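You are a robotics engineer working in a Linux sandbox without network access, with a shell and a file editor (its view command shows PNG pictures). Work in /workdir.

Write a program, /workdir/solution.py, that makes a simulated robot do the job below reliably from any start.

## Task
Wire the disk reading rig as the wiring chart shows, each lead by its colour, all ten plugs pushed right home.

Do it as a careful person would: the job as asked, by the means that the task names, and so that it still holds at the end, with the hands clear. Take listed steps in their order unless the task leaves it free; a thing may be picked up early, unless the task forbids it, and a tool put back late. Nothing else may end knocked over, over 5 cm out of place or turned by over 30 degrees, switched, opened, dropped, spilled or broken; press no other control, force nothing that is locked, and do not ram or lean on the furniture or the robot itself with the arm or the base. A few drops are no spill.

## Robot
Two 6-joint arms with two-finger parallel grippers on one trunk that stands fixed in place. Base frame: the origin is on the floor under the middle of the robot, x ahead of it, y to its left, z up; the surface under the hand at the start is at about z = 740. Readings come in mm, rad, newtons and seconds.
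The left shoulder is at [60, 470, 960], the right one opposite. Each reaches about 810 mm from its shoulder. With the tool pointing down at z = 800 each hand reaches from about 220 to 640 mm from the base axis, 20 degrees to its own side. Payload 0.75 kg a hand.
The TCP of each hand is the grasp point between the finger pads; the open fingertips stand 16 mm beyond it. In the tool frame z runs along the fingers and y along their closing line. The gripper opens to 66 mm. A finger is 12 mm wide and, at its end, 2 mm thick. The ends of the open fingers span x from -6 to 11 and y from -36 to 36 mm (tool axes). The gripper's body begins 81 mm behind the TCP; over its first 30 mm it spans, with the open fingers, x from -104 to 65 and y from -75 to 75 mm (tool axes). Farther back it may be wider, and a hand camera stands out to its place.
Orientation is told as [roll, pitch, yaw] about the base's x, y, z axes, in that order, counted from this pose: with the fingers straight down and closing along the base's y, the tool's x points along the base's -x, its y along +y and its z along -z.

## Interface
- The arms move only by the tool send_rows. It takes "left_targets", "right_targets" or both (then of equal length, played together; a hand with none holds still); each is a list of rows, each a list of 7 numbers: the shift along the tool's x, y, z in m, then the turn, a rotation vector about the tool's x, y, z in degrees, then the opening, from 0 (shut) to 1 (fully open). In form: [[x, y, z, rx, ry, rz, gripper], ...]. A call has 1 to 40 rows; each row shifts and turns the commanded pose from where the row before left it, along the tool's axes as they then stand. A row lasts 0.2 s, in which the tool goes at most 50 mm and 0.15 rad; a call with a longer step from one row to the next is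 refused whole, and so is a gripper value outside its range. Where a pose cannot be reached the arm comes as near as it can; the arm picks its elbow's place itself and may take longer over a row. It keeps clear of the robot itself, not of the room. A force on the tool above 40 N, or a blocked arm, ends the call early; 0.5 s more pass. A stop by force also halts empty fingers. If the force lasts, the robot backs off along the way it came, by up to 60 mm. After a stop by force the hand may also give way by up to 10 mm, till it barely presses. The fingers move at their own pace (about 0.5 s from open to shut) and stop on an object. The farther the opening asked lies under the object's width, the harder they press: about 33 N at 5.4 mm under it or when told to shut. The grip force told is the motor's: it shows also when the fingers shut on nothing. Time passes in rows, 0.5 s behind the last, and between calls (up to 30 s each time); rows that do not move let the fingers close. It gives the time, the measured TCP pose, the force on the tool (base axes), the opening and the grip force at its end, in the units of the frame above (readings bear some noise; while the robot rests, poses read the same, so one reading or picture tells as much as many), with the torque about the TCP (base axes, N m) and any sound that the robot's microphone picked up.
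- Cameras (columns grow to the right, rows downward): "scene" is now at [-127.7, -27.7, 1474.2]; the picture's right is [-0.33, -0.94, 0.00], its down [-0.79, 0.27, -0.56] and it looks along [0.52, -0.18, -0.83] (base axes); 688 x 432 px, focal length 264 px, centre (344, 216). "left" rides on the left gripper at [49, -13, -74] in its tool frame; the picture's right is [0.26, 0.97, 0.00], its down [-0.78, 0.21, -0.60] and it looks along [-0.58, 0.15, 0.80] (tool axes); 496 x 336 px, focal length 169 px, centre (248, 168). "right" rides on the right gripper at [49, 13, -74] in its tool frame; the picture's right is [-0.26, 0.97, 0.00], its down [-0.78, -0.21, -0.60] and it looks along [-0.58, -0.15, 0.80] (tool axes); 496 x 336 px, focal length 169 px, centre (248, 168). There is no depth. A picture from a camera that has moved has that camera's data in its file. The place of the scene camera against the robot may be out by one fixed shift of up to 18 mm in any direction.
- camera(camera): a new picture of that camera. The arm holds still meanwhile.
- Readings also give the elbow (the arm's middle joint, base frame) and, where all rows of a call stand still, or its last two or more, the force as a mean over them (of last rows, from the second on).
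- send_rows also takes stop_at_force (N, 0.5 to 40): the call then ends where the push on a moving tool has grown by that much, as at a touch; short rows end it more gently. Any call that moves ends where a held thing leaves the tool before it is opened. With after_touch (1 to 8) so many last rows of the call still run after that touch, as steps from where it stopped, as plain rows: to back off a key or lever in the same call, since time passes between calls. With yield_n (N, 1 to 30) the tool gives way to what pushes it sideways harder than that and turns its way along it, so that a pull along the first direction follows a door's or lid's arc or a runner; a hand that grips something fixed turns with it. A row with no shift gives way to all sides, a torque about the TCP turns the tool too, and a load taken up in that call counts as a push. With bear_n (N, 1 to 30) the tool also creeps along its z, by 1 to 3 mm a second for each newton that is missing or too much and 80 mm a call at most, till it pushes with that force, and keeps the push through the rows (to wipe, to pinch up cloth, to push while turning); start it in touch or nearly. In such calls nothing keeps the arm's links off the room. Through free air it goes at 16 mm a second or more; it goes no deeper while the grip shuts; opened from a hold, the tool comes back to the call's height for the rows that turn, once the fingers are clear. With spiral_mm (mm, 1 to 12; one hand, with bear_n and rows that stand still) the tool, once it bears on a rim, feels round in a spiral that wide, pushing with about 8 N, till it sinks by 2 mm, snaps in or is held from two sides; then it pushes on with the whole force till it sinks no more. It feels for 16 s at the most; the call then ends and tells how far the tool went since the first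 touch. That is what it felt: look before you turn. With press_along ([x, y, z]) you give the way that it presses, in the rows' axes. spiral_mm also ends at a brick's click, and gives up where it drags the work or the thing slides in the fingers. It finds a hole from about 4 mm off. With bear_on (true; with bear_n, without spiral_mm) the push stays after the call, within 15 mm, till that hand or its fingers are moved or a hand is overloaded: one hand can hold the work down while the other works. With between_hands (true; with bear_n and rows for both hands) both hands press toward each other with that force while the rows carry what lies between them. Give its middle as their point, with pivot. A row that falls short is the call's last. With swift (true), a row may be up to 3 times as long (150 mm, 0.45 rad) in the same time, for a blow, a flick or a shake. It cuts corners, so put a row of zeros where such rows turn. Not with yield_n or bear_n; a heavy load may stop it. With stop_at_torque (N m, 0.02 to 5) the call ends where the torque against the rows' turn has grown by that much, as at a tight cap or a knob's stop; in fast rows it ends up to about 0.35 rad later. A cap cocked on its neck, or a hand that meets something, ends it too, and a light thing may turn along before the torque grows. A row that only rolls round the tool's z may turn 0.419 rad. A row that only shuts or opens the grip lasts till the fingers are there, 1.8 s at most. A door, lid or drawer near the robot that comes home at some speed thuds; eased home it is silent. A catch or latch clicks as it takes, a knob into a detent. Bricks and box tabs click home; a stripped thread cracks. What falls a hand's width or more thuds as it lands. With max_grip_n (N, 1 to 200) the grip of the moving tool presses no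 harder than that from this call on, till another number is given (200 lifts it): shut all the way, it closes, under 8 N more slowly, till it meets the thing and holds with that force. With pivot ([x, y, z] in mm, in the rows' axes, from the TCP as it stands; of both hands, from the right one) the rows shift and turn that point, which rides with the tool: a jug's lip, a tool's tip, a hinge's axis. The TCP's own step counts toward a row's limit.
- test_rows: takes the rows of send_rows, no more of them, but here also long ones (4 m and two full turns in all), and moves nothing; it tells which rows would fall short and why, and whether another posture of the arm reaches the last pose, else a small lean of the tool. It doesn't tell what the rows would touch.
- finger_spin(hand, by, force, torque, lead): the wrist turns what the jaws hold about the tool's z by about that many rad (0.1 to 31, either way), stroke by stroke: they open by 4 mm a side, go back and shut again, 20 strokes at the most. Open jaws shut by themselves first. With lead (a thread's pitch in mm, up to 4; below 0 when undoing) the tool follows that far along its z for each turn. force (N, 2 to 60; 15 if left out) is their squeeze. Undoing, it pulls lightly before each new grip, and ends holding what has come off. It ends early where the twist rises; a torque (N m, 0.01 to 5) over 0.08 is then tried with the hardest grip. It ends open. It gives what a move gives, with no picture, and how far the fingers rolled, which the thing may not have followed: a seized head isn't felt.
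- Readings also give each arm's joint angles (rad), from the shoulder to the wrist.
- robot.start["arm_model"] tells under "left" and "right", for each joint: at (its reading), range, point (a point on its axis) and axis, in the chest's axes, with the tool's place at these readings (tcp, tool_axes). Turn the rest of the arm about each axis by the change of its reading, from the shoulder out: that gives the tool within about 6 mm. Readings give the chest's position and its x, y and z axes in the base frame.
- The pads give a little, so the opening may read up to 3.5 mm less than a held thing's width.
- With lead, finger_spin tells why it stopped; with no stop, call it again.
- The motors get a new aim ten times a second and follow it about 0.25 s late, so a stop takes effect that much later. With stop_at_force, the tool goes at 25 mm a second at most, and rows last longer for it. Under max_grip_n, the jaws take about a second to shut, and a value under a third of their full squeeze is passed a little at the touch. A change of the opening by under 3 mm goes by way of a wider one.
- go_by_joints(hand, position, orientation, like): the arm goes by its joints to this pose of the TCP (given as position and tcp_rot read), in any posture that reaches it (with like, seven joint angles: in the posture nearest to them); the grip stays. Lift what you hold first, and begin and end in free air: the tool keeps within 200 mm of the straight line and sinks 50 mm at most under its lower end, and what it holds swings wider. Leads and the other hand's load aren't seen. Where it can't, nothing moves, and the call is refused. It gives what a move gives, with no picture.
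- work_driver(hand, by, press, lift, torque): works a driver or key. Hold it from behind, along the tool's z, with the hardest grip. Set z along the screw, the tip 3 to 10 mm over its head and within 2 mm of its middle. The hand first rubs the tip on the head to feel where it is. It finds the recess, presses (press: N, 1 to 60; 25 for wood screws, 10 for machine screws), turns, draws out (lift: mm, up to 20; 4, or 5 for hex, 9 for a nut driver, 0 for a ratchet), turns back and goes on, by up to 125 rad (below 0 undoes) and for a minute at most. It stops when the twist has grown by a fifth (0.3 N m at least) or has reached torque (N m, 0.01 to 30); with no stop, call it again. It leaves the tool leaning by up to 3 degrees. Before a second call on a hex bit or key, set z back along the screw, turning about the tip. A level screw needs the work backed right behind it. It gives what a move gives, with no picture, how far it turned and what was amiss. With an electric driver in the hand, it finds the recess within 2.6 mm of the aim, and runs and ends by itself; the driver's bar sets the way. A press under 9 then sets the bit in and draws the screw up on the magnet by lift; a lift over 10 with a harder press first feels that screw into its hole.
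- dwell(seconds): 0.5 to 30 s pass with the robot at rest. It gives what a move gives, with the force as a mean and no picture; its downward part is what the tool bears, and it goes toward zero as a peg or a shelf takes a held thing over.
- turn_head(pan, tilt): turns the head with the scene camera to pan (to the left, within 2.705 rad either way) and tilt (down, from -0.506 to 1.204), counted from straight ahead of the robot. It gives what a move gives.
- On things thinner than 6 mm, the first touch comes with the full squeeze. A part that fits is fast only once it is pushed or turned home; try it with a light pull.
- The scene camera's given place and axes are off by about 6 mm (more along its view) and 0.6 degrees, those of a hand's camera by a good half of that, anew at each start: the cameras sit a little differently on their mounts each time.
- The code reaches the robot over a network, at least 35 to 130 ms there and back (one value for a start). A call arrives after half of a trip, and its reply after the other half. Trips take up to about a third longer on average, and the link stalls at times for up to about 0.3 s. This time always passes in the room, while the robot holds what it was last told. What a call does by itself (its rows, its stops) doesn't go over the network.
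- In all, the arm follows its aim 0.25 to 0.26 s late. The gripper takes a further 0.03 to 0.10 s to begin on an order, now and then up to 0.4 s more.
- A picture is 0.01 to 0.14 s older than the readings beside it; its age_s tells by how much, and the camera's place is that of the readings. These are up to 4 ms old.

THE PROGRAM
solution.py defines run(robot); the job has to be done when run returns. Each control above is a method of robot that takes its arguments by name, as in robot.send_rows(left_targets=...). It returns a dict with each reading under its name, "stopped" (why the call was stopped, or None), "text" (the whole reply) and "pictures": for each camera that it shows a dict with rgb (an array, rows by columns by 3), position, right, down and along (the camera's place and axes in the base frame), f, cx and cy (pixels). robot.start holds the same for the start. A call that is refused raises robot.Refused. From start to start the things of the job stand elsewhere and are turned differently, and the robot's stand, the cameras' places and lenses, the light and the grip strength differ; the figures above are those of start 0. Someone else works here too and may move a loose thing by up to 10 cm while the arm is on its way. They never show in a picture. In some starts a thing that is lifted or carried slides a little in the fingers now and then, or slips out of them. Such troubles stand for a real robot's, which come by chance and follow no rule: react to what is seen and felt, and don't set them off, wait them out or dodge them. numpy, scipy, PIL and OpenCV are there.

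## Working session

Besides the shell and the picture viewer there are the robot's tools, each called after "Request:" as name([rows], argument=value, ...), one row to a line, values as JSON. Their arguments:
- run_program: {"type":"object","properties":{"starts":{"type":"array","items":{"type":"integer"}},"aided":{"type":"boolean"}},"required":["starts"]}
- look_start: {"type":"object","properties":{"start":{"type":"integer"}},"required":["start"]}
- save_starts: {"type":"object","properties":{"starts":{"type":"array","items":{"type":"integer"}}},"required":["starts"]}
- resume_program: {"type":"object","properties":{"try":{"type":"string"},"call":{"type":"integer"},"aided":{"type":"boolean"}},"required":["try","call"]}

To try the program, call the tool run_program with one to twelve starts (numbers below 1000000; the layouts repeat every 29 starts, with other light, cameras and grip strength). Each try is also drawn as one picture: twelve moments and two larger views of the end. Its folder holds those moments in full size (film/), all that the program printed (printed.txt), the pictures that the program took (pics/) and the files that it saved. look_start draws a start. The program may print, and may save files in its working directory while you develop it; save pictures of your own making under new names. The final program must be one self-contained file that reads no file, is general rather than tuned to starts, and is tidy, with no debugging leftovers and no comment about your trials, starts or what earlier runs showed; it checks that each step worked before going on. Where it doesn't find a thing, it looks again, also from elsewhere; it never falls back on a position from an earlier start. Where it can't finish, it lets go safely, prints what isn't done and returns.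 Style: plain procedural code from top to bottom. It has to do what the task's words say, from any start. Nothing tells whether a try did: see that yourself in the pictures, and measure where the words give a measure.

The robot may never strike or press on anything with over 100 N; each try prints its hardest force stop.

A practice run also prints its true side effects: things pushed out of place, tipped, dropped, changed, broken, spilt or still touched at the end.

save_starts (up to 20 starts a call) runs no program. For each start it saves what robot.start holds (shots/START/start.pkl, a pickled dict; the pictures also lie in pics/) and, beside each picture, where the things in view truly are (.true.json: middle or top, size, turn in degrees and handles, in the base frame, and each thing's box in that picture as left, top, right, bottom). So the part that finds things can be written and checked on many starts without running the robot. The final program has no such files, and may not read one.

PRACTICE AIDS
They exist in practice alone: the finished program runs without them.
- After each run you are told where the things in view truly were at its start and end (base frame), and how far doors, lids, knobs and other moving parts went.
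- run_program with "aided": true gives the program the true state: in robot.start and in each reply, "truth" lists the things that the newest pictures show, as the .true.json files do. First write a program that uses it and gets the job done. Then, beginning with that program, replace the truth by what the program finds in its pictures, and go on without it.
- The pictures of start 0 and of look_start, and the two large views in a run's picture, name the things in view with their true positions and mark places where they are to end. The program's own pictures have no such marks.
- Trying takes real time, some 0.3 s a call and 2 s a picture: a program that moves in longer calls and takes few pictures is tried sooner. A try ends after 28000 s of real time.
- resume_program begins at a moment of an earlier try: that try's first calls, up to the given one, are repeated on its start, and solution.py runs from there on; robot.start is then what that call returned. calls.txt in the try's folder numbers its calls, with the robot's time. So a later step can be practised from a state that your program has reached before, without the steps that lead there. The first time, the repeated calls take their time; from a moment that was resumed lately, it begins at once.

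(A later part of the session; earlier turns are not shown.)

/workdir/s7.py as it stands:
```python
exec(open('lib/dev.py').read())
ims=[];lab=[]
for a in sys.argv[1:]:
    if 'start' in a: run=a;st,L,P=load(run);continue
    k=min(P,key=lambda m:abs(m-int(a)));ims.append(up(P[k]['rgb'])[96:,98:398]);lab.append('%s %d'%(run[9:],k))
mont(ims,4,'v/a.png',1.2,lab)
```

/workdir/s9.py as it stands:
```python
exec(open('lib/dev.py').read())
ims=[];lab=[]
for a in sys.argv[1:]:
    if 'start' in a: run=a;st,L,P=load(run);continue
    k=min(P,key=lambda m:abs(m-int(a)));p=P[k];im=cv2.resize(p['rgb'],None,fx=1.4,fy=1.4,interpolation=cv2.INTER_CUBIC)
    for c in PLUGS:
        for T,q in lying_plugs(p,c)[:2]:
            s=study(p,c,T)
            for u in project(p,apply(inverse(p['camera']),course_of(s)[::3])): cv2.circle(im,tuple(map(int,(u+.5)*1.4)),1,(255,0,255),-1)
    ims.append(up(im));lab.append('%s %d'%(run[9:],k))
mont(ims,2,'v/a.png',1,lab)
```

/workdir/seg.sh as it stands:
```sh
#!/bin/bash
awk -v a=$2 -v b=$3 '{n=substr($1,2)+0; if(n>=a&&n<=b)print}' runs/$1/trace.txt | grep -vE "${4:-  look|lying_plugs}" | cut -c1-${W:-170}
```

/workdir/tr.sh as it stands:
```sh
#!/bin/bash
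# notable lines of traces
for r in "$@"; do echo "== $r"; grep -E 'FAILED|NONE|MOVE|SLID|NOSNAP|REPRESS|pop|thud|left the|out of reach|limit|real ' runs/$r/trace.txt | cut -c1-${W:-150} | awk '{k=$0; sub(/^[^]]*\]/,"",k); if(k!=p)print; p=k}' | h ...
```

Request:
run_program(starts=[101,131,103,192,123,89,75,77,68,61,59,71])

```text
start 101: the program ran to its end; ended at 883 s after 549 calls; force stops 0; side effects: none; picture: runs/023_start101/film.png
truly, at the start (base frame, mm): yellow network lead middle [309.0, 260.0, 744.0]; yellow network plug middle [395.0, 323.0, 746.0], turned -66.0 degrees; yellow network plug middle [417.0, 274.0, 747.0], turned -69.0 degrees; blue data lead middle [388.0, 209.0, 743.0]; blue data plug middle [486.0, 246.0, 745.0], turned -84.0 degrees; blue data plug middle [492.0, 194.0, 745.0], turned -84.0 degrees; grey video lead middle [374.0, 53.0, 743.0]; grey video plug middle [450.0, 125.0, 746.0], turned -66.0 degrees; grey video plug middle [475.0, 78.0, 746.0], turned -58.0 degrees; black power lead middle [391.0, 42.0, 744.0]; black power plug middle [490.0, 9.0, 746.0], turned -124.0 degrees; black power plug middle [460.0, -41.0, 746.0], turned -127.0 degrees; red power lead middle [367.0, -176.0, 743.0]; red power plug middle [462.0, -130.0, 746.0], turned -78.0 degrees; red power plug middle [472.0, -180.0, 746.0], turned -78.0 degrees
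truly, at the end (base frame, mm): yellow network lead middle [445.0, 268.0, 765.0]; yellow network plug middle [539.0, 368.0, 780.0], turned -90.0 degrees; yellow network plug middle [538.0, 170.0, 780.0], turned -90.0 degrees; blue data lead middle [437.0, 188.0, 760.0]; blue data plug middle [536.0, 244.0, 780.0], turned -90.0 degrees; blue data plug middle [536.0, 132.0, 780.0], turned -90.0 degrees; grey video lead middle [437.0, -9.0, 759.0]; grey video plug middle [535.0, 49.0, 780.0], turned -90.0 degrees; grey video plug middle [535.0, -68.0, 779.0], turned -90.0 degrees; black power lead middle [443.0, -88.0, 765.0]; black power plug middle [537.0, 3.0, 780.0], turned -90.0 degrees; black power plug middle [537.0, -178.0, 780.0], turned -90.0 degrees; red power lead middle [437.0, -164.0, 761.0]; red power plug middle [537.0, -118.0, 780.0], turned -90.0 degrees; red power plug middle [537.0, -212.0, 780.0], turned -91.0 degrees; pink t-shirt middle [427.0, -606.0, 768.0], its own corners (two of the hem, then the upper outer ends) [[364.0, -588.0, 742.0], [393.0, -675.0, 742.0], [423.0, -702.0, 741.0], [383.0, -524.0, 741.0]], the middle of its top edge [527.0, -627.0, 742.0], 20% lying open
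All ten plugs are home.

start 131: the program ran to its end; ended at 677 s after 456 calls; force stops 0; side effects: none; picture: runs/023_start131/film.png
truly, at the start (base frame, mm): yellow network lead middle [299.0, 206.0, 744.0]; yellow network plug middle [401.0, 246.0, 746.0], turned -83.0 degrees; yellow network plug middle [403.0, 196.0, 747.0], turned -80.0 degrees; blue data lead middle [326.0, 136.0, 744.0]; blue data plug middle [429.0, 157.0, 745.0], turned -93.0 degrees; blue data plug middle [427.0, 105.0, 745.0], turned -94.0 degrees; grey video lead middle [299.0, -43.0, 743.0]; grey video plug middle [384.0, 18.0, 746.0], turned -69.0 degrees; grey video plug middle [403.0, -30.0, 746.0], turned -69.0 degrees; black power lead middle [343.0, -84.0, 744.0]; black power plug middle [448.0, -72.0, 746.0], turned -98.0 degrees; black power plug middle [441.0, -124.0, 746.0], turned -98.0 degrees; red power lead middle [329.0, -297.0, 743.0]; red power plug middle [417.0, -239.0, 746.0], turned -71.0 degrees; red power plug middle [434.0, -288.0, 746.0], turned -71.0 degrees
truly, at the end (base frame, mm): yellow network lead middle [397.0, 168.0, 761.0]; yellow network plug middle [489.0, 268.0, 780.0], turned -90.0 degrees; yellow network plug middle [488.0, 70.0, 780.0], turned -90.0 degrees; blue data lead middle [387.0, 88.0, 761.0]; blue data plug middle [486.0, 144.0, 780.0], turned -90.0 degrees; blue data plug middle [485.0, 32.0, 780.0], turned -91.0 degrees; grey video lead middle [388.0, -112.0, 760.0]; grey video plug middle [485.0, -51.0, 780.0], turned -90.0 degrees; grey video plug middle [485.0, -168.0, 780.0], turned -90.0 degrees; black power lead middle [392.0, -188.0, 764.0]; black power plug middle [487.0, -97.0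, 780.0], turned -90.0 degrees; black power plug middle [487.0, -278.0, 780.0], turned -90.0 degrees; red power lead middle [387.0, -265.0, 761.0]; red power plug middle [487.0, -218.0, 780.0], turned -90.0 degrees; red power plug middle [487.0, -312.0, 780.0], turned -90.0 degrees
All ten plugs are home.

start 103: the program ran to its end; ended at 453 s after 308 calls; force stops 0; side effects: none; picture: runs/023_start103/film.png
truly, at the start (base frame, mm): yellow network lead middle [286.0, 185.0, 743.0]; yellow network plug middle [388.0, 150.0, 746.0], turned -123.0 degrees; yellow network plug middle [359.0, 106.0, 746.0], turned -123.0 degrees; blue data lead middle [297.0, 30.0, 743.0]; blue data plug middle [401.0, 44.0, 745.0], turned -96.0 degrees; blue data plug middle [395.0, -7.0, 745.0], turned -96.0 degrees; grey video lead middle [254.0, -58.0, 743.0]; grey video plug middle [359.0, -59.0, 746.0], turned -105.0 degrees; grey video plug middle [346.0, -109.0, 746.0], turned -105.0 degrees; black power lead middle [252.0, -186.0, 743.0]; black power plug middle [358.0, -186.0, 746.0], turned -104.0 degrees; black power plug middle [345.0, -236.0, 746.0], turned -104.0 degrees; red power lead middle [289.0, -373.0, 743.0]; red power plug middle [374.0, -311.0, 746.0], turned -69.0 degrees; red power plug middle [393.0, -360.0, 746.0], turned -69.0 degrees; wiring chart middle [700.0, 42.0, 906.0], turned -91.0 degrees
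truly, at the end (base frame, mm): yellow network lead middle [345.0, 119.0, 765.0]; yellow network plug middle [438.0, 218.0, 780.0], turned -90.0 degrees; yellow network plug middle [439.0, 20.0, 780.0], turned -90.0 degrees; blue data lead middle [337.0, 38.0, 761.0]; blue data plug middle [435.0, 94.0, 780.0], turned -90.0 degrees; blue data plug middle [435.0, -18.0, 780.0], turned -90.0 degrees; grey video lead middle [336.0, -160.0, 763.0]; grey video plug middle [436.0, -101.0, 780.0], turned -90.0 degrees; grey video plug middle [436.0, -218.0, 780.0], turned -90.0 degrees; black power lead middle [343.0, -237.0, 764.0]; black power plug middle [437.0, -147.0, 780.0], turned -90.0 degrees; black power plug middle [437.0, -328.0, 780.0], turned -90.0 degrees; red power lead middle [337.0, -315.0, 761.0]; red power plug middle [437.0, -268.0, 780.0], turned -90.0 degrees; red power plug middle [437.0, -362.0, 780.0], turned -90.0 degrees
All ten plugs are home.

start 192: the program ran to its end; ended at 1092 s after 683 calls; force stops 0; side effects: none; picture: runs/023_start192/film.png
truly, at the start (base frame, mm): yellow network lead middle [372.0, 306.0, 743.0]; yellow network plug middle [478.0, 322.0, 746.0], turned -95.0 degrees; yellow network plug middle [473.0, 270.0, 746.0], turned -95.0 degrees; blue data lead middle [373.0, 145.0, 744.0]; blue data plug middle [466.0, 201.0, 745.0], turned -74.0 degrees; blue data plug middle [473.0, 150.0, 745.0], turned -72.0 degrees; grey video lead middle [385.0, 118.0, 743.0]; grey video plug middle [489.0, 99.0, 746.0], turned -114.0 degrees; grey video plug middle [467.0, 52.0, 746.0], turned -115.0 degrees; black power lead middle [349.0, -38.0, 745.0]; black power plug middle [436.0, 2.0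, 746.0], turned -89.0 degrees; black power plug middle [437.0, -50.0, 746.0], turned -89.0 degrees; red power lead middle [273.0, -109.0, 740.0]; red power plug middle [368.0, -64.0, 746.0], turned -79.0 degrees; red power plug middle [378.0, -115.0, 746.0], turned -79.0 degrees
truly, at the end (base frame, mm): yellow network lead middle [445.0, 270.0, 765.0]; yellow network plug middle [539.0, 368.0, 780.0], turned -90.0 degrees; yellow network plug middle [539.0, 170.0, 780.0], turned -90.0 degrees; blue data lead middle [437.0, 187.0, 761.0]; blue data plug middle [535.0, 244.0, 780.0], turned -90.0 degrees; blue data plug middle [535.0, 132.0, 780.0], turned -90.0 degrees; grey video lead middle [437.0, -8.0, 760.0]; grey video plug middle [535.0, 49.0, 779.0], turned -92.0 degrees; grey video plug middle [535.0, -68.0, 780.0], turned -90.0 degrees; black power lead middle [467.0, -174.0, 754.0]; black power plug middle [537.0, -178.0, 780.0], turned -90.0 degrees; black power plug middle [531.0, -148.0, 746.0], turned -124.0 degrees; red power lead middle [443.0, -183.0, 764.0]; red power plug middle [537.0, -118.0, 780.0], turned -90.0 degrees; red power plug middle [537.0, -212.0, 780.0], turned -90.0 degrees; pink t-shirt middle [427.0, -606.0, 768.0], its own corners (two of the hem, then the upper outer ends) [[364.0, -588.0, 742.0], [393.0, -675.0, 742.0], [423.0, -702.0, 741.0], [383.0, -524.0, 741.0]], the middle of its top edge [527.0, -627.0, 742.0], 20% lying open
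Not done: black plug in computer 19 V

start 123: the program ran to its end; ended at 662 s after 461 calls; force stops 0; side effects: none; picture: runs/023_start123/film.png
truly, at the start (base frame, mm): yellow network lead middle [350.0, 179.0, 744.0]; yellow network plug middle [459.0, 210.0, 746.0], turned -87.0 degrees; yellow network plug middle [449.0, 153.0, 747.0], turned -88.0 degrees; blue data lead middle [363.0, 98.0, 744.0]; blue data plug middle [461.0, 111.0, 745.0], turned -99.0 degrees; blue data plug middle [466.0, 62.0, 745.0], turned -98.0 degrees; grey video lead middle [363.0, -94.0, 743.0]; grey video plug middle [435.0, -18.0, 746.0], turned -58.0 degrees; grey video plug middle [463.0, -62.0, 746.0], turned -58.0 degrees; black power lead middle [354.0, -192.0, 744.0]; black power plug middle [455.0, -157.0, 746.0], turned -84.0 degrees; black power plug middle [457.0, -208.0, 746.0], turned -86.0 degrees; red power lead middle [383.0, -264.0, 743.0]; red power plug middle [489.0, -256.0, 746.0], turned -99.0 degrees; red power plug middle [479.0, -307.0, 746.0], turned -100.0 degrees
truly, at the end (base frame, mm): yellow network lead middle [447.0, 168.0, 761.0]; yellow network plug middle [539.0, 268.0, 780.0], turned -90.0 degrees; yellow network plug middle [538.0, 70.0, 780.0], turned -90.0 degrees; blue data lead middle [436.0, 89.0, 762.0]; blue data plug middle [535.0, 144.0, 780.0], turned -90.0 degrees; blue data plug middle [535.0, 32.0, 779.0], turned -91.0 degrees; grey video lead middle [437.0, -109.0, 760.0]; grey video plug middle [535.0, -51.0, 780.0], turned -90.0 degrees; grey video plug middle [535.0, -168.0, 780.0], turned -90.0 degrees; black power lead middle [444.0, -187.0, 761.0]; black power plug middle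 [537.0, -97.0, 780.0], turned -90.0 degrees; black power plug middle [537.0, -278.0, 780.0], turned -90.0 degrees; red power lead middle [469.0, -290.0, 812.0]; red power plug middle [537.0, -218.0, 780.0], turned -89.0 degrees; red power plug middle [537.0, -312.0, 780.0], turned -90.0 degrees
All ten plugs are home.

start 89: the program ran to its end; ended at 529 s after 352 calls; force stops 0; side effects: none; picture: runs/023_start89/film.png
truly, at the start (base frame, mm): yellow network lead middle [366.0, 300.0, 743.0]; yellow network plug middle [471.0, 278.0, 746.0], turned -116.0 degrees; yellow network plug middle [448.0, 231.0, 746.0], turned -116.0 degrees; blue data lead middle [367.0, 81.0, 743.0]; blue data plug middle [469.0, 105.0, 745.0], turned -91.0 degrees; blue data plug middle [468.0, 53.0, 745.0], turned -91.0 degrees; grey video lead middle [357.0, -63.0, 744.0]; grey video plug middle [464.0, -29.0, 746.0], turned -87.0 degrees; grey video plug middle [453.0, -75.0, 746.0], turned -79.0 degrees; black power lead middle [352.0, -151.0, 745.0]; black power plug middle [449.0, -116.0, 746.0], turned -87.0 degrees; black power plug middle [458.0, -172.0, 746.0], turned -86.0 degrees; red power lead middle [391.0, -304.0, 743.0]; red power plug middle [468.0, -231.0, 746.0], turned -61.0 degrees; red power plug middle [493.0, -277.0, 746.0], turned -61.0 degrees
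truly, at the end (base frame, mm): yellow network lead middle [445.0, 168.0, 765.0]; yellow network plug middle [538.0, 268.0, 780.0], turned -90.0 degrees; yellow network plug middle [539.0, 70.0, 780.0], turned -90.0 degrees; blue data lead middle [437.0, 88.0, 760.0]; blue data plug middle [535.0, 144.0, 780.0], turned -90.0 degrees; blue data plug middle [535.0, 32.0, 780.0], turned -90.0 degrees; grey video lead middle [437.0, -109.0, 760.0]; grey video plug middle [535.0, -50.0, 780.0], turned -90.0 degrees; grey video plug middle [536.0, -168.0, 780.0], turned -90.0 degrees; black power lead middle [443.0, -187.0, 765.0]; black power plug middle [537.0, -97.0, 780.0], turned -90.0 degrees; black power plug middle [537.0, -278.0, 780.0], turned -90.0 degrees; red power lead middle [437.0, -264.0, 762.0]; red power plug middle [537.0, -218.0, 780.0], turned -90.0 degrees; red power plug middle [537.0, -312.0, 780.0], turned -90.0 degrees
All ten plugs are home.

start 75: the program ran to its end; ended at 486 s after 319 calls; force stops 0; side effects: none; picture: runs/023_start75/film.png
truly, at the start (base frame, mm): yellow network lead middle [324.0, 220.0, 743.0]; yellow network plug middle [431.0, 219.0, 746.0], turned -105.0 degrees; yellow network plug middle [418.0, 169.0, 746.0], turned -105.0 degrees; blue data lead middle [303.0, 38.0, 743.0]; blue data plug middle [380.0, 106.0, 745.0], turned -65.0 degrees; blue data plug middle [408.0, 60.0, 745.0], turned -64.0 degrees; grey video lead middle [302.0, 5.0, 745.0]; grey video plug middle [410.0, 8.0, 746.0], turned -102.0 degrees; grey video plug middle [394.0, -41.0, 746.0], turned -103.0 degrees; black power lead middle [352.0, -152.0, 743.0]; black power plug middle [457.0, -144.0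, 746.0], turned -100.0 degrees; black power plug middle [448.0, -195.0, 746.0], turned -100.0 degrees; red power lead middle [350.0, -300.0, 743.0]; red power plug middle [455.0, -291.0, 746.0], turned -99.0 degrees; red power plug middle [447.0, -342.0, 746.0], turned -99.0 degrees; wiring chart middle [746.0, -55.0, 906.0], turned -87.0 degrees
truly, at the end (base frame, mm): yellow network lead middle [395.0, 170.0, 765.0]; yellow network plug middle [489.0, 268.0, 780.0], turned -90.0 degrees; yellow network plug middle [489.0, 70.0, 780.0], turned -90.0 degrees; blue data lead middle [387.0, 88.0, 761.0]; blue data plug middle [486.0, 144.0, 780.0], turned -90.0 degrees; blue data plug middle [485.0, 32.0, 780.0], turned -91.0 degrees; grey video lead middle [386.0, -110.0, 764.0]; grey video plug middle [485.0, -51.0, 780.0], turned -90.0 degrees; grey video plug middle [485.0, -168.0, 780.0], turned -90.0 degrees; black power lead middle [393.0, -187.0, 765.0]; black power plug middle [487.0, -97.0, 780.0], turned -90.0 degrees; black power plug middle [487.0, -278.0, 780.0], turned -90.0 degrees; red power lead middle [387.0, -265.0, 761.0]; red power plug middle [487.0, -218.0, 780.0], turned -90.0 degrees; red power plug middle [487.0, -312.0, 780.0], turned -90.0 degrees
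All ten plugs are home.

start 77: the program ran to its end; ended at 543 s after 357 calls; force stops 0; side effects: none; picture: runs/023_start77/film.png
truly, at the start (base frame, mm): yellow network lead middle [297.0, 268.0, 743.0]; yellow network plug middle [404.0, 260.0, 746.0], turned -108.0 degrees; yellow network plug middle [388.0, 211.0, 746.0], turned -108.0 degrees; blue data lead middle [351.0, 96.0, 743.0]; blue data plug middle [436.0, 158.0, 745.0], turned -68.0 degrees; blue data plug middle [455.0, 110.0, 745.0], turned -68.0 degrees; grey video lead middle [345.0, -30.0, 743.0]; grey video plug middle [449.0, -13.0, 746.0], turned -95.0 degrees; grey video plug middle [445.0, -64.0, 746.0], turned -95.0 degrees; black power lead middle [271.0, -127.0, 744.0]; black power plug middle [367.0, -86.0, 746.0], turned -81.0 degrees; black power plug middle [376.0, -138.0, 746.0], turned -81.0 degrees; red power lead middle [315.0, -179.0, 743.0]; red power plug middle [414.0, -217.0, 746.0], turned -125.0 degrees; red power plug middle [384.0, -259.0, 746.0], turned -125.0 degrees
truly, at the end (base frame, mm): yellow network lead middle [395.0, 169.0, 765.0]; yellow network plug middle [489.0, 268.0, 780.0], turned -90.0 degrees; yellow network plug middle [489.0, 70.0, 780.0], turned -90.0 degrees; blue data lead middle [387.0, 88.0, 760.0]; blue data plug middle [485.0, 144.0, 780.0], turned -90.0 degrees; blue data plug middle [485.0, 32.0, 780.0], turned -90.0 degrees; grey video lead middle [386.0, -110.0, 763.0]; grey video plug middle [485.0, -51.0, 780.0], turned -90.0 degrees; grey video plug middle [485.0, -168.0, 780.0], turned -90.0 degrees; black power lead middle [393.0, -188.0, 764.0]; black power plug middle [487.0, -97.0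, 780.0], turned -90.0 degrees; black power plug middle [487.0, -278.0, 780.0], turned -90.0 degrees; red power lead middle [387.0, -265.0, 760.0]; red power plug middle [487.0, -218.0, 780.0], turned -90.0 degrees; red power plug middle [487.0, -312.0, 780.0], turned -90.0 degrees
All ten plugs are home.

start 68: the program ran to its end; ended at 508 s after 342 calls; force stops 1, the hardest at 40 N; side effects: none; picture: runs/023_start68/film.png
truly, at the start (base frame, mm): yellow network lead middle [319.0, 158.0, 743.0]; yellow network plug middle [386.0, 241.0, 746.0], turned -53.0 degrees; yellow network plug middle [417.0, 199.0, 746.0], turned -53.0 degrees; blue data lead middle [395.0, 48.0, 743.0]; blue data plug middle [478.0, 113.0, 745.0], turned -66.0 degrees; blue data plug middle [499.0, 65.0, 745.0], turned -66.0 degrees; grey video lead middle [371.0, -73.0, 744.0]; grey video plug middle [466.0, -27.0, 746.0], turned -78.0 degrees; grey video plug middle [476.0, -78.0, 746.0], turned -78.0 degrees; black power lead middle [334.0, -115.0, 743.0]; black power plug middle [439.0, -126.0, 746.0], turned -110.0 degrees; black power plug middle [421.0, -175.0, 746.0], turned -110.0 degrees; red power lead middle [395.0, -215.0, 743.0]; red power plug middle [502.0, -235.0, 746.0], turned -122.0 degrees; red power plug middle [475.0, -279.0, 746.0], turned -122.0 degrees
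truly, at the end (base frame, mm): yellow network lead middle [445.0, 169.0, 765.0]; yellow network plug middle [539.0, 268.0, 780.0], turned -90.0 degrees; yellow network plug middle [539.0, 70.0, 780.0], turned -90.0 degrees; blue data lead middle [437.0, 88.0, 761.0]; blue data plug middle [535.0, 144.0, 780.0], turned -90.0 degrees; blue data plug middle [535.0, 32.0, 780.0], turned -90.0 degrees; grey video lead middle [439.0, -122.0, 763.0]; grey video plug middle [535.0, -51.0, 780.0], turned -89.0 degrees; grey video plug middle [535.0, -168.0, 781.0], turned -90.0 degrees; black power lead middle [444.0, -185.0, 762.0]; black power plug middle [537.0, -97.0, 780.0], turned -91.0 degrees; black power plug middle [537.0, -278.0, 780.0], turned -90.0 degrees; red power lead middle [437.0, -276.0, 759.0]; red power plug middle [536.0, -312.0, 779.0], turned -89.0 degrees
All ten plugs are home.

start 61: the program ran to its end; ended at 507 s after 334 calls; force stops 0; side effects: none; picture: runs/023_start61/film.png
truly, at the start (base frame, mm): yellow network lead middle [254.0, 249.0, 744.0]; yellow network plug middle [354.0, 293.0, 746.0], turned -80.0 degrees; yellow network plug middle [360.0, 239.0, 747.0], turned -81.0 degrees; blue data lead middle [300.0, 186.0, 743.0]; blue data plug middle [405.0, 185.0, 745.0], turned -106.0 degrees; blue data plug middle [392.0, 134.0, 745.0], turned -105.0 degrees; grey video lead middle [351.0, 89.0, 743.0]; grey video plug middle [456.0, 105.0, 746.0], turned -99.0 degrees; grey video plug middle [448.0, 54.0, 746.0], turned -99.0 degrees; black power lead middle [336.0, -24.0, 743.0]; black power plug middle [442.0, -22.0, 746.0], turned -103.0 degrees; black power plug middle [430.0, -73.0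, 746.0], turned -103.0 degrees; red power lead middle [254.0, -166.0, 742.0]; red power plug middle [359.0, -155.0, 746.0], turned -99.0 degrees; red power plug middle [351.0, -207.0, 746.0], turned -99.0 degrees
truly, at the end (base frame, mm): yellow network lead middle [395.0, 218.0, 765.0]; yellow network plug middle [488.0, 318.0, 780.0], turned -90.0 degrees; yellow network plug middle [488.0, 120.0, 780.0], turned -90.0 degrees; blue data lead middle [387.0, 138.0, 761.0]; blue data plug middle [485.0, 194.0, 780.0], turned -90.0 degrees; blue data plug middle [485.0, 82.0, 780.0], turned -90.0 degrees; grey video lead middle [386.0, -64.0, 763.0]; grey video plug middle [485.0, -1.0, 780.0], turned -89.0 degrees; grey video plug middle [485.0, -118.0, 780.0], turned -90.0 degrees; black power lead middle [393.0, -138.0, 765.0]; black power plug middle [487.0, -47.0, 780.0], turned -90.0 degrees; black power plug middle [487.0, -228.0, 780.0], turned -90.0 degrees; red power lead middle [387.0, -215.0, 761.0]; red power plug middle [487.0, -168.0, 780.0], turned -90.0 degrees; red power plug middle [487.0, -262.0, 780.0], turned -90.0 degrees; pink t-shirt middle [377.0, -656.0, 768.0], its own corners (two of the hem, then the upper outer ends) [[314.0, -638.0, 742.0], [343.0, -725.0, 742.0], [373.0, -752.0, 741.0], [333.0, -573.0, 741.0]], the middle of its top edge [477.0, -676.0, 742.0], 20% lying open
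All ten plugs are home.

start 59: the program ran to its end; ended at 416 s after 302 calls; force stops 0; side effects: none; picture: runs/023_start59/film.png
truly, at the start (base frame, mm): yellow network lead middle [280.0, 178.0, 743.0]; yellow network plug middle [364.0, 244.0, 746.0], turned -66.0 degrees; yellow network plug middle [385.0, 196.0, 746.0], turned -66.0 degrees; blue data lead middle [347.0, 90.0, 743.0]; blue data plug middle [444.0, 130.0, 745.0], turned -82.0 degrees; blue data plug middle [451.0, 79.0, 745.0], turned -82.0 degrees; grey video lead middle [347.0, -59.0, 743.0]; grey video plug middle [434.0, -1.0, 746.0], turned -71.0 degrees; grey video plug middle [451.0, -50.0, 746.0], turned -71.0 degrees; black power lead middle [287.0, -171.0, 743.0]; black power plug middle [384.0, -132.0, 746.0], turned -79.0 degrees; black power plug middle [392.0, -183.0, 746.0], turned -84.0 degrees; red power lead middle [297.0, -274.0, 743.0]; red power plug middle [397.0, -249.0, 746.0], turned -87.0 degrees; red power plug middle [400.0, -301.0, 746.0], turned -93.0 degrees; wiring chart middle [753.0, 1.0, 906.0], turned -92.0 degrees
truly, at the end (base frame, mm): yellow network lead middle [395.0, 170.0, 765.0]; yellow network plug middle [489.0, 268.0, 780.0], turned -90.0 degrees; yellow network plug middle [488.0, 70.0, 780.0], turned -90.0 degrees; blue data lead middle [387.0, 88.0, 761.0]; blue data plug middle [486.0, 144.0, 780.0], turned -90.0 degrees; blue data plug middle [485.0, 32.0, 780.0], turned -90.0 degrees; grey video lead middle [386.0, -110.0, 764.0]; grey video plug middle [485.0, -51.0, 780.0], turned -90.0 degrees; grey video plug middle [485.0, -168.0, 780.0], turned -90.0 degrees; black power lead middle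 [393.0, -188.0, 764.0]; black power plug middle [487.0, -97.0, 780.0], turned -90.0 degrees; black power plug middle [487.0, -278.0, 780.0], turned -90.0 degrees; red power lead middle [387.0, -264.0, 761.0]; red power plug middle [487.0, -218.0, 780.0], turned -90.0 degrees; red power plug middle [487.0, -312.0, 780.0], turned -90.0 degrees
All ten plugs are home.

start 71: the program ran to its end; ended at 445 s after 314 calls; force stops 0; side effects: none; picture: runs/023_start71/film.png
truly, at the start (base frame, mm): yellow network lead middle [339.0, 288.0, 743.0]; yellow network plug middle [444.0, 302.0, 746.0], turned -97.0 degrees; yellow network plug middle [439.0, 250.0, 746.0], turned -95.0 degrees; blue data lead middle [328.0, 192.0, 743.0]; blue data plug middle [433.0, 190.0, 745.0], turned -104.0 degrees; blue data plug middle [421.0, 143.0, 745.0], turned -108.0 degrees; grey video lead middle [292.0, 33.0, 743.0]; grey video plug middle [397.0, 37.0, 746.0], turned -102.0 degrees; grey video plug middle [386.0, -13.0, 746.0], turned -102.0 degrees; black power lead middle [354.0, -114.0, 743.0]; black power plug middle [458.0, -98.0, 746.0], turned -96.0 degrees; black power plug middle [453.0, -150.0, 746.0], turned -96.0 degrees; red power lead middle [318.0, -286.0, 743.0]; red power plug middle [409.0, -233.0, 746.0], turned -74.0 degrees; red power plug middle [423.0, -283.0, 746.0], turned -74.0 degrees; wiring chart middle [755.0, 127.0, 906.0], turned -89.0 degrees
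truly, at the end (base frame, mm): yellow network lead middle [395.0, 219.0, 764.0]; yellow network plug middle [488.0, 318.0, 779.0], turned -90.0 degrees; yellow network plug middle [488.0, 120.0, 780.0], turned -90.0 degrees; blue data lead middle [387.0, 138.0, 760.0]; blue data plug middle [486.0, 194.0, 780.0], turned -90.0 degrees; blue data plug middle [485.0, 82.0, 780.0], turned -90.0 degrees; grey video lead middle [386.0, -60.0, 763.0]; grey video plug middle [485.0, -1.0, 780.0], turned -90.0 degrees; grey video plug middle [485.0, -118.0, 780.0], turned -90.0 degrees; black power lead middle [393.0, -138.0, 763.0]; black power plug middle [487.0, -47.0, 780.0], turned -90.0 degrees; black power plug middle [487.0, -228.0, 780.0], turned -90.0 degrees; red power lead middle [387.0, -215.0, 760.0]; red power plug middle [487.0, -168.0, 780.0], turned -90.0 degrees; red power plug middle [487.0, -262.0, 780.0], turned -90.0 degrees; pink t-shirt middle [377.0, -656.0, 768.0], its own corners (two of the hem, then the upper outer ends) [[314.0, -638.0, 742.0], [343.0, -725.0, 742.0], [373.0, -752.0, 741.0], [333.0, -574.0, 741.0]], the middle of its top edge [477.0, -677.0, 742.0], 20% lying open
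All ten plugs are home.
```

```bash
cd /workdir; W=150 ./seg.sh 023_start192 14 430 '  look|lying_plugs|UNLOC|settle  |cable_aside|set_down|check_hold|REPLY the|push|empty|links_to' | head -130
```

```text
[22 35s] survey red 2 (([-168.3 -146. 11.3], pic22, cover 0, 9), ([-158.4 -197.3 11.1], pic22, cover 0, 15)) 
[24 40s] choose_grip red R tilt 21 back 15 open 19 lift 2.0 [-158.4 -197.3 11.1] supply 12 V
[33 53s] grip red [-0.3 0. -0.3 0. 0.1 0. ] width 10.80 (1.00, 0.99) q [ 1.8 -0.6 0.5]
[42 68s] plug_in supply 12 V OK
[45 72s] in_socket supply 12 V [ 0.7 -0.2 0. 0.2 0.2 -0.5] (1.00, 0.98)
[53 81s] survey red 1 (([-168.8 -139.2 74.3], pic53, cover 0, 28)) 
[53 81s] choose_grip red R tilt 27 back 15 open 25 lift 2.0 [-168.8 -139.2 74.3] screen 12 V
[62 98s] grip red [-0.6 0. -0.2 0. 0. 0. ] width 11.20 (1.00, 0.91) q [1.8 0.6 0.3]
[67 107s] plug_in screen 12 V FAILED
[77 127s] survey red 1 (([-174.6 -143.8 78.8], pic77, cover 0, 28)) 
[77 127s] choose_grip red R tilt 33 back 21 open 19 lift 4.7 [-174.6 -143.8 78.8] screen 12 V
[86 144s] grip red [ 0.2 0. -0.3 0. -0. 0. ] width 10.80 (1.00, 0.94) q [1.9 1.1 0.3]
[122 262s] plug_in screen 12 V OK
[125 266s] in_socket screen 12 V [-2.5 0.3 0. 0.3 -0. -2.4] (1.00, 0.81)
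[127 268s] in_socket screen 12 V [-1.5 0.4 0. 0.1 0.1 -1.3] (1.00, 0.81)
[129 269s] in_socket screen 12 V [-1.2 0.5 0. 0.3 -0.1 -2. ] (1.00, 0.83)
[136 278s] grip red [-0.8 0. -0.3 0. 0.1 0. ] width 10.80 (1.00, 0.66) q [ 1.3 -0.6 0.7]
[137 280s]   FORCE R [-12.3 -7.5 6.6]
[142 288s] in_socket screen 12 V [-1.1 0.6 0. -0.1 0.1 -2.5] (1.00, 0.78)
[142 288s] press_home REPRESS screen 12 V True
[184 348s] survey black 2 (([-86.1 -64.2 49.4], pic148, cover 0, 2)) FAILED
[184 348s] choose_grip black R tilt 27 back 15 open 25 lift 1.9 [-86.1 -64.2 49.4] supply 19 V
[197 370s] grip black [-0.8 0. -0. 0. 0. 0. ] width 10.80 (1.00, 0.80) q [ 1.2 -0.1 0.6]
[206 386s] plug_in supply 19 V OK
[209 389s] in_socket supply 19 V [0.7 0.4 0. 0. 0.2 0.3] (1.00, 0.93)
[251 448s] survey black 1 () FAILED
[253 452s] survey grey 2 (([-46.5 9. -23.8], pic253, cover 0, 18), ([-69.4 -38.2 -24.9], pic253, cover 0, 7)) 
[255 457s] lies_under grey blue () pic255
[257 460s] survey blue 2 (([-70.1 119.3 16.1], pic257, cover 1, 7), ([-62.8 66.8 15.9], pic257, cover 0, 6)) 
[257 460s] choose_swing blue MOVE swing ([-70.1 119.3 16.1], [-62.8 66.8 15.9]) L ([-227.5 71.8 59. ], [-216.5 187.4 29. ])
[264 471s] grip blue [-1.3 1.1 -2. 0.2 0.2 -0.1] width 2.50 (1.00, 0.95) q [ 1.9 -0. 0.7]
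[272 484s] survey grey 2 (([-47. 9.1 -24.3], pic272, cover 0, 18), ([-69. -37.7 -23.6], pic272, cover 0, 7)) 
[274 489s] choose_grip NONE
[276 494s] choose_move grey MOVE [-69. -37.7 -23.6] L tilt 20 back 15 [ -90. -127.7 -23.6]
[283 517s] grip grey [-0.3 0. 0.1 0. 0. 0. ] width 19.90 (1.00, 0.90) q [ 1.3 -0.3 0.7]
[291 530s] survey grey 2 (([-43.6 9.8 5.4], pic291, cover 0, 17), ([ -90.7 -130.4 -28.6], pic291, cover 0, 6)) 
[293 535s] choose_grip grey L tilt 24 back 15 open 34 lift 2.0 [-43.6 9.8 5.4] computer VIDEO
[302 548s] grip grey [ 0. 0. -0.6 0. -0.1 0. ] width 19.90 (1.00, 0.81) q [ 1.3 -0.5 0.8]
[311 562s] plug_in computer VIDEO OK
[314 565s] in_socket computer VIDEO [-0.9 -0.6 0. -0.2 -0.4 0.2] (1.00, 0.98)
[316 567s] in_socket computer VIDEO [-0.8 -0.6 0. -0.4 -0.6 -0. ] (1.00, 0.99)
[318 568s] in_socket computer VIDEO [-0.9 -0.5 0. -0.3 -0.3 0.3] (1.00, 0.98)
[325 577s] grip grey [-1.2 0. -0.7 0. 0.2 0. ] width 19.90 (1.00, 0.91) q [ 0.9 -0.4 1. ]
[331 586s] in_socket computer VIDEO [-0.7 -0. 0. -0.3 0.1 -2.4] (1.00, 0.97)
[331 586s] press_home REPRESS computer VIDEO True
[333 588s] survey grey 1 (([ -88.4 -133.6 -36.7], pic333, cover 0, 8)) 
[333 588s] choose_grip grey R tilt 27 back 15 open 34 lift 1.9 [ -88.4 -133.6 -36.7] screen VIDEO
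[345 608s] grip grey [-0.1 0. -1.1 0. 0.9 0. ] width 19.90 (1.00, 0.93) q [ 0.8 -0.5 1.3]
[354 623s] plug_in screen VIDEO OK
[357 626s] in_socket screen VIDEO [ 0.4 0.7 0. 0.5 -0.2 1.1] (1.00, 0.76)
[363 636s] survey blue 2 (([-65.2 127.2 -23.4], pic363, cover 0, 18), ([-92.7 72.4 -25.5], pic363, cover 0, 6)) 
[365 640s] choose_grip blue L tilt 15 back 15 open 30 lift 2.0 [-65.2 127.2 -23.4] dock DATA
[374 652s] grip blue [0.8 0. 0.9 0. 0.2 0. ] width 16.00 (1.00, 0.88) q [ 1.8 -0.1 0.5]
[383 666s] plug_in dock DATA OK
[386 669s] in_socket dock DATA [ 0.2 -0.2 0. 0.1 0.3 -0.2] (1.00, 0.98)
[388 671s] survey blue 1 (([-89.1 66.4 -34.9], pic388, cover 0, 8)) 
[388 671s] choose_grip blue L tilt 18 back 15 open 30 lift 2.0 [-89.1 66.4 -34.9] computer FAST
[397 684s] grip blue [-0.3 0. 0.7 0. 0.1 0. ] width 16.00 (1.00, 0.96) q [ 1.8 -0.1 0.4]
[406 699s] plug_in computer FAST OK
[409 703s] in_socket computer FAST [ 0.2 -0.3 0. -0.1 -0.1 -0.6] (1.00, 0.85)
[411 706s] survey yellow 2 (([-61.1 237.3 -3.2], pic411, cover 0, 11), ([-66.7 184.7 -5.4], pic411, cover 0, 5)) 
[411 706s] choose_grip yellow L tilt 15 back 15 open 28 lift 2.0 [-61.1 237.3 -3.2] switch 2
[420 718s] grip yellow [-0.2 0. 0.6 0. 0.1 0. ] width 12.90 (1.00, 0.81) q [ 2. -0.3 0.4]
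[429 733s] plug_in switch 2 OK
```

```bash
cd /workdir && W=170 ./seg.sh 023_start68 14 130 '  look|lying_plugs|UNLOC|settle  |cable_aside|set_down|empty|links_to' | head -50; grep 'screen 12 V' runs/023_start68/trace.txt | tail -2; N=12 W=135 ./tr.sh 023_start68
```

```text
[16 27s] survey red 2 (([ -35.6 -225.2 -31.3], pic16, cover 0, 17), ([ -63. -269.9 -31.9], pic16, cover 0, 14)) 
[18 32s] choose_grip red R tilt 27 back 15 open 25 lift 2.0 [ -35.6 -225.2 -31.3] screen 12 V
[26 45s] grip red [ 0.9 0. -0.7 0. -0.1 0. ] width 10.80 (1.00, 0.93) q [ 1.6 -0.7 0.7]
[31 52s] check_hold [ 0.1 -0.2 0.7 0.1 -0.2 -0.2]  [9.5 9.5 9.5 9.3 9.5 9.5]
[35 59s]   REPLY the right tool went since the first touch: [5.9, 0.1, 0.4] | heard: snap | stopped in row 2 (right hand): sank
[35 59s] push screen 12 V from [-1.1 -0.5 -0.2] to [ 1. -0.1 0.4] [-4.1 -0.8 6.7] 10.80 R 
[35 59s] plug_in screen 12 V OK
[38 62s] in_socket screen 12 V [ 0.5 -0.2 0. -0.2 0.1 -0.2] (1.00, 0.95)
[40 65s] survey red 1 (([ -62.9 -269.5 -27.3], pic40, cover 0, 14)) 
[40 65s] choose_grip red R tilt 18 back 15 open 25 lift 2.0 [ -62.9 -269.5 -27.3] supply 12 V
[49 78s] grip red [0.6 0. 0.7 0. 0.1 0. ] width 11.00 (1.00, 0.95) q [ 1.8 -0.5 0.6]
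[54 84s] check_hold [ 0.3 -0.2 1. -0.1 -1.2 -0.9]  [9.7 9.8 9.8 9.8 9.6 9.8]
[58 96s]   REPLY the right tool went since the first touch: [5.8, 0.1, 1.2] | heard: snap | stopped in row 2 (right hand): sank
[58 96s] push supply 12 V from [-0.9 -1. 0.5] to [-0.3 -0. -0.1] [-4.9 -0.1 8.1] 10.80 R 
[58 96s] plug_in supply 12 V OK
[61 100s] in_socket supply 12 V [-0.7 -0.2 0. 0.1 -0.2 0.1] (1.00, 0.96)
[63 102s] in_socket supply 12 V [-0.5 -0.5 0. -0.2 -0.2 -0.4] (1.00, 0.99)
[67 106s] survey black 2 (([ -98.3 -114.5 -20. ], pic67, cover 0, 2), ([-116.2 -163.6 -20. ], pic67, cover 0, 1)) 
[69 110s] lies_under black grey () pic69
[71 112s] survey grey 2 (([-68.8 -10.6 9.7], pic71, cover 0, 5), ([-54.2 -63.3 6.6], pic71, cover 0, 13)) 
[71 112s] lies_under grey black () pic69
[71 112s] lies_under grey black (56) pic69
[71 112s] choose_grip black R tilt 24 back 15 open 25 lift 2.0 [ -98.3 -114.5 -20. ] computer 19 V
[75 120s] choose_move grey MOVE [-54.6 -60.8 10.4] R tilt 20 back 15 [-110. -60.8 0. ]
[82 135s] grip grey [ 0.1 0. -0.3 0. 0.1 0. ] width 19.80 (1.00, 0.75) q [ 1.3 -0.4 0.7]
[90 147s] survey black 2 (([-129.5 -141.3 -31.9], pic90, cover 0, 4), ([-116.1 -163.3 -20.1], pic90, cover 0, 6)) 
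[92 151s] choose_grip black R tilt 27 back 21 open 19 lift 2.0 [-129.5 -141.3 -31.9] computer 19 V
[101 165s] grip black [ 0.1 0. -0.7 0. -0.1 0. ] width 11.00 (1.00, 0.89) q [ 1.6 -0.6 0.9]
[106 172s] check_hold [ 0.4 -0.2 0.8 -0. -0.1 0.1]  [7.8 7.3 7.5 7. 7.4 7.2]
[110 180s]   REPLY the right tool went since the first touch: [5.9, 0.0, 0.5] | heard: snap | stopped in row 2 (right hand): sank
[110 180s] push computer 19 V from [-1.8 -0.3 -0.6] to [ 1. 0.1 -0.3] [-4.8 -2.5 2.1] 10.80 R 
[110 180s] plug_in computer 19 V OK
[113 183s] in_socket computer 19 V [ 0.5 0.3 0. -0.1 0.1 0.7] (0.87, 0.72)
[115 185s] survey black 1 (([-114.5 -167.7 -23.1], pic115, cover 0, 6)) 
[115 185s] choose_grip black R tilt 24 back 15 open 25 lift 2.0 [-114.5 -167.7 -23.1] supply 19 V
[124 198s] grip black [ 1.4 0. 1.1 0. -0.1 0. ] width 11.00 (1.00, 0.96) q [ 1.7 -0.6 0.7]
[129 205s] check_hold [ 0.2 -0.1 0.5 -0.1 -0.4 -0. ]  [7.2 6.9 6.7 6.6 6.3 6.8]
[38 62s] in_socket screen 12 V [ 0.5 -0.2 0. -0.2 0.1 -0.2] (1.00, 0.95)
[336 500s] in_socket screen 12 V [ 0.3 -0.1 0. -0.1 0.1 -0.2] (1.00, 0.96)
== 023_start68
[75 120s] choose_move grey MOVE [-54.6 -60.8 10.4] R tilt 20 back 15 [-110. -60.8 0. ]
[169 259s] choose_grip NONE
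[171 262s] choose_move grey MOVE [-35.3 -97.4 0.8] NONE
[171 262s] choose_rake grey MOVE rake [-35.3 -97.4 0.8] R ([ -41.7 -121.2 7.2 7. -27.4 28.1], [-58.7 -91.8 7.2 7. -27.4 28.1])
[181 279s] choose_grip NONE
[183 282s] choose_move grey MOVE [-34.3 -97.2 -3.4] R tilt 20 back 132 [ -70. -142.2 0. ]
[313 470s]   REPLY the left tool went since the first touch: [7.3, -0.6, 0.9] | heard: snap | stopped in row 2 (left hand): the force o
[342 508s] real 870 cpu 108
```

```bash
cd /workdir && timeout 300 python3 s9.py 023_start192 24 53 77 144; W=170 ./seg.sh 023_start192 60 122 '  look|lying_plugs|UNLOC|settle  ' | head -30
```

```text
[62 98s] grip red [-0.6 0. -0.2 0. 0. 0. ] width 11.20 (1.00, 0.91) q [1.8 0.6 0.3]
[67 107s] check_hold FAILED  [8.9 9.2 9. 9.3 9.2 8.5]
[67 107s] plug_in screen 12 V FAILED
[71 118s] set_down
[74 121s] in_socket screen 12 V empty (1.00, 0.00)
[77 127s] survey red 1 (([-174.6 -143.8 78.8], pic77, cover 0, 28)) 
[77 127s] choose_grip red R tilt 33 back 21 open 19 lift 4.7 [-174.6 -143.8 78.8] screen 12 V
[79 131s] in_socket screen 12 V empty (1.00, 0.00)
[86 144s] grip red [ 0.2 0. -0.3 0. -0. 0. ] width 10.80 (1.00, 0.94) q [1.9 1.1 0.3]
[91 153s] check_hold [ 0.6 -0. 0.7 0. -0.5 -0.1]  [4.4 4.7 3.6 4.9 3.7 4.5]
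[95 175s]   REPLY the right tool went since the first touch: [5.6, -0.5, -1.6]
[95 175s] push screen 12 V from [-2.1 -0.2 -0.3] to [-0.4 -0.3 -2.9] [-15.4 -1.2 -2.2] 10.80 R NOSNAP
[96 178s] push screen 12 V from [10.1 -0.2 -3.3] to [-0.2 -0.2 -2.9] [-20.7 -3.3 0.2] 10.80 R NOSNAP
[100 182s] check_hold [-0.1 -0.2 0.8 0.1 -0.2 0.1]  [6. 6.3 5.5 6.2 5.1 6.3]
[104 204s]   REPLY the right tool went since the first touch: [5.1, 0.6, -1.2]
[104 204s] push screen 12 V from [-1.2 -0.6 1.3] to [ 0.9 -0.2 -2.1] [-19.6 -2.4 3.5] 10.80 R NOSNAP
[105 207s] push screen 12 V from [11.4 -0.2 -2.5] to [ 0.9 -0.2 -2.1] [-19. -2.1 2.8] 10.80 R NOSNAP
[109 211s] check_hold [-2.5 -0. 1.7 0.1 -6.9 0.3]  [5.1 6. 5.3 6.3 5.3 6. ]
[113 234s]   REPLY the right tool went since the first touch: [6.9, -0.1, -1.3]
[113 234s] push screen 12 V from [-0.8 -1.6 0.3] to [ 1.3 -0.3 -1.9] [-11.4 6.2 3.3] 10.80 R NOSNAP
[114 236s] push screen 12 V from [11.8 -0.1 -2.4] to [ 1.5 -0.3 -1.8] [-21.9 -2.6 0.3] 10.80 R NOSNAP
[118 241s] check_hold [-3.5 -0. 1.5 -0.1 -3.7 -0.2] SLID [5.7 6.3 5.8 6.7 2.3 6.8]
[122 262s]   REPLY the right tool went since the first touch: [5.9, 0.2, -1.0] | heard: snap | stopped in row 2 (right hand): sank
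[122 262s] push screen 12 V from [-1.5 -0.2 1.9] to [-0.6 -0.1 -0.7] [1.5 2.7 5.8] 10.80 R 
[122 262s] plug_in screen 12 V OK
```

View /workdir/v/a.png

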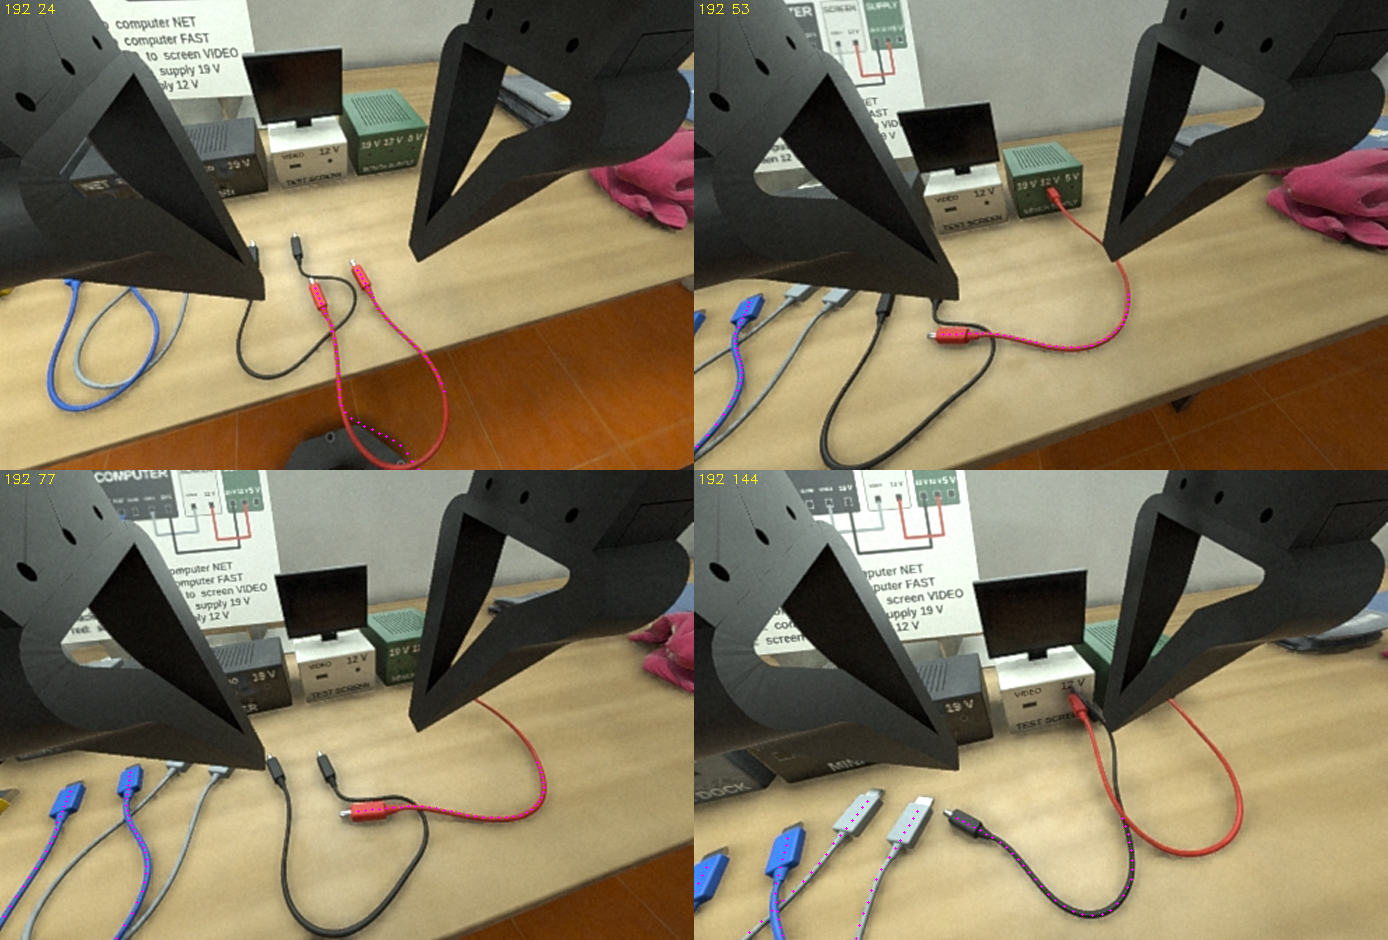

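View /workdir/runs/023_start192/film.png

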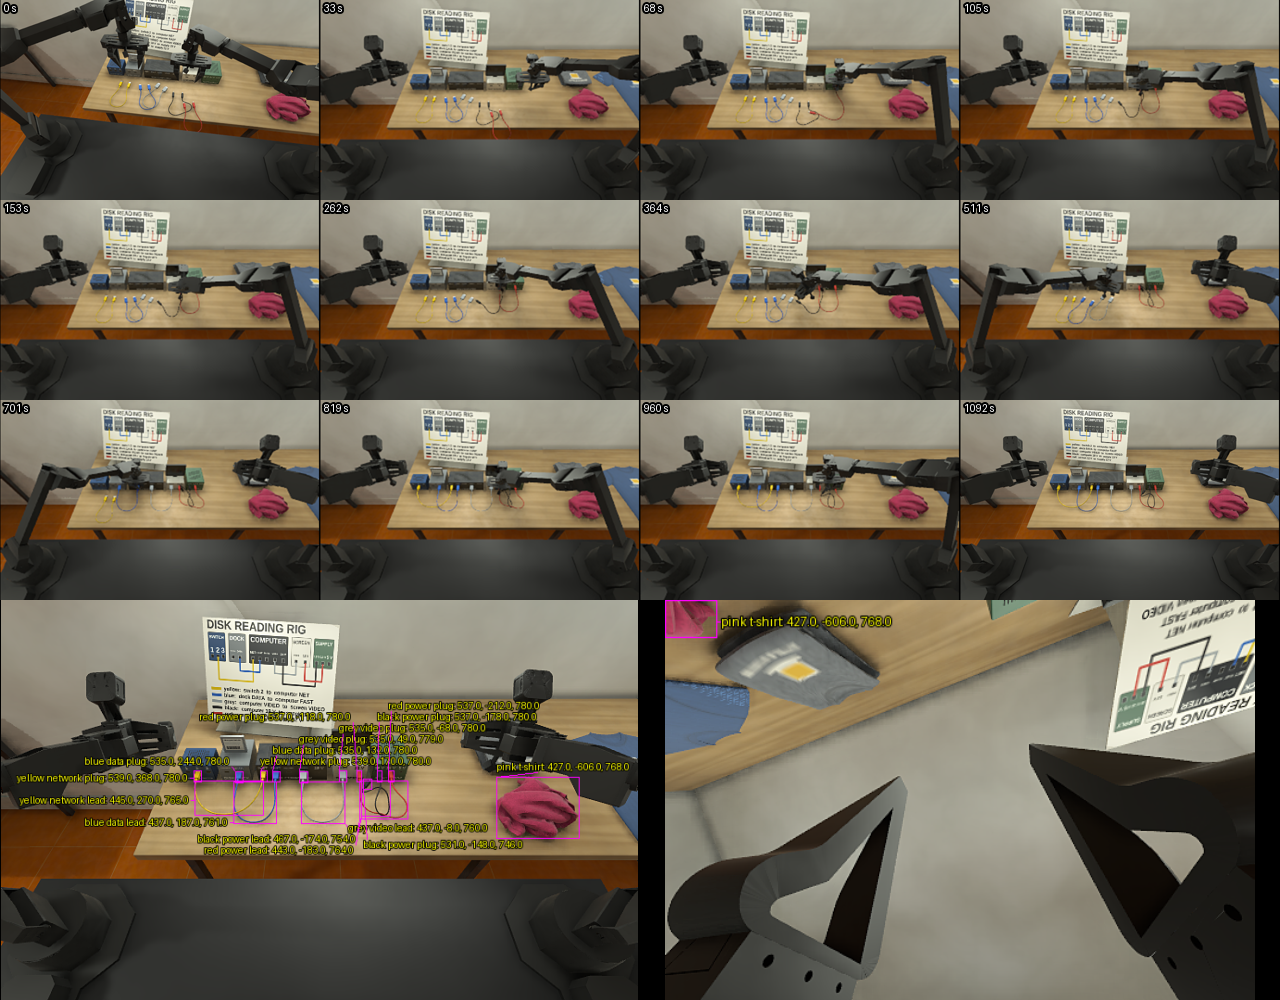

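```bash
cd /workdir && python3 s7.py 023_start192 58 60 67 82 84 91 125 209 211 213 215 217
```

```text
(no output)
```

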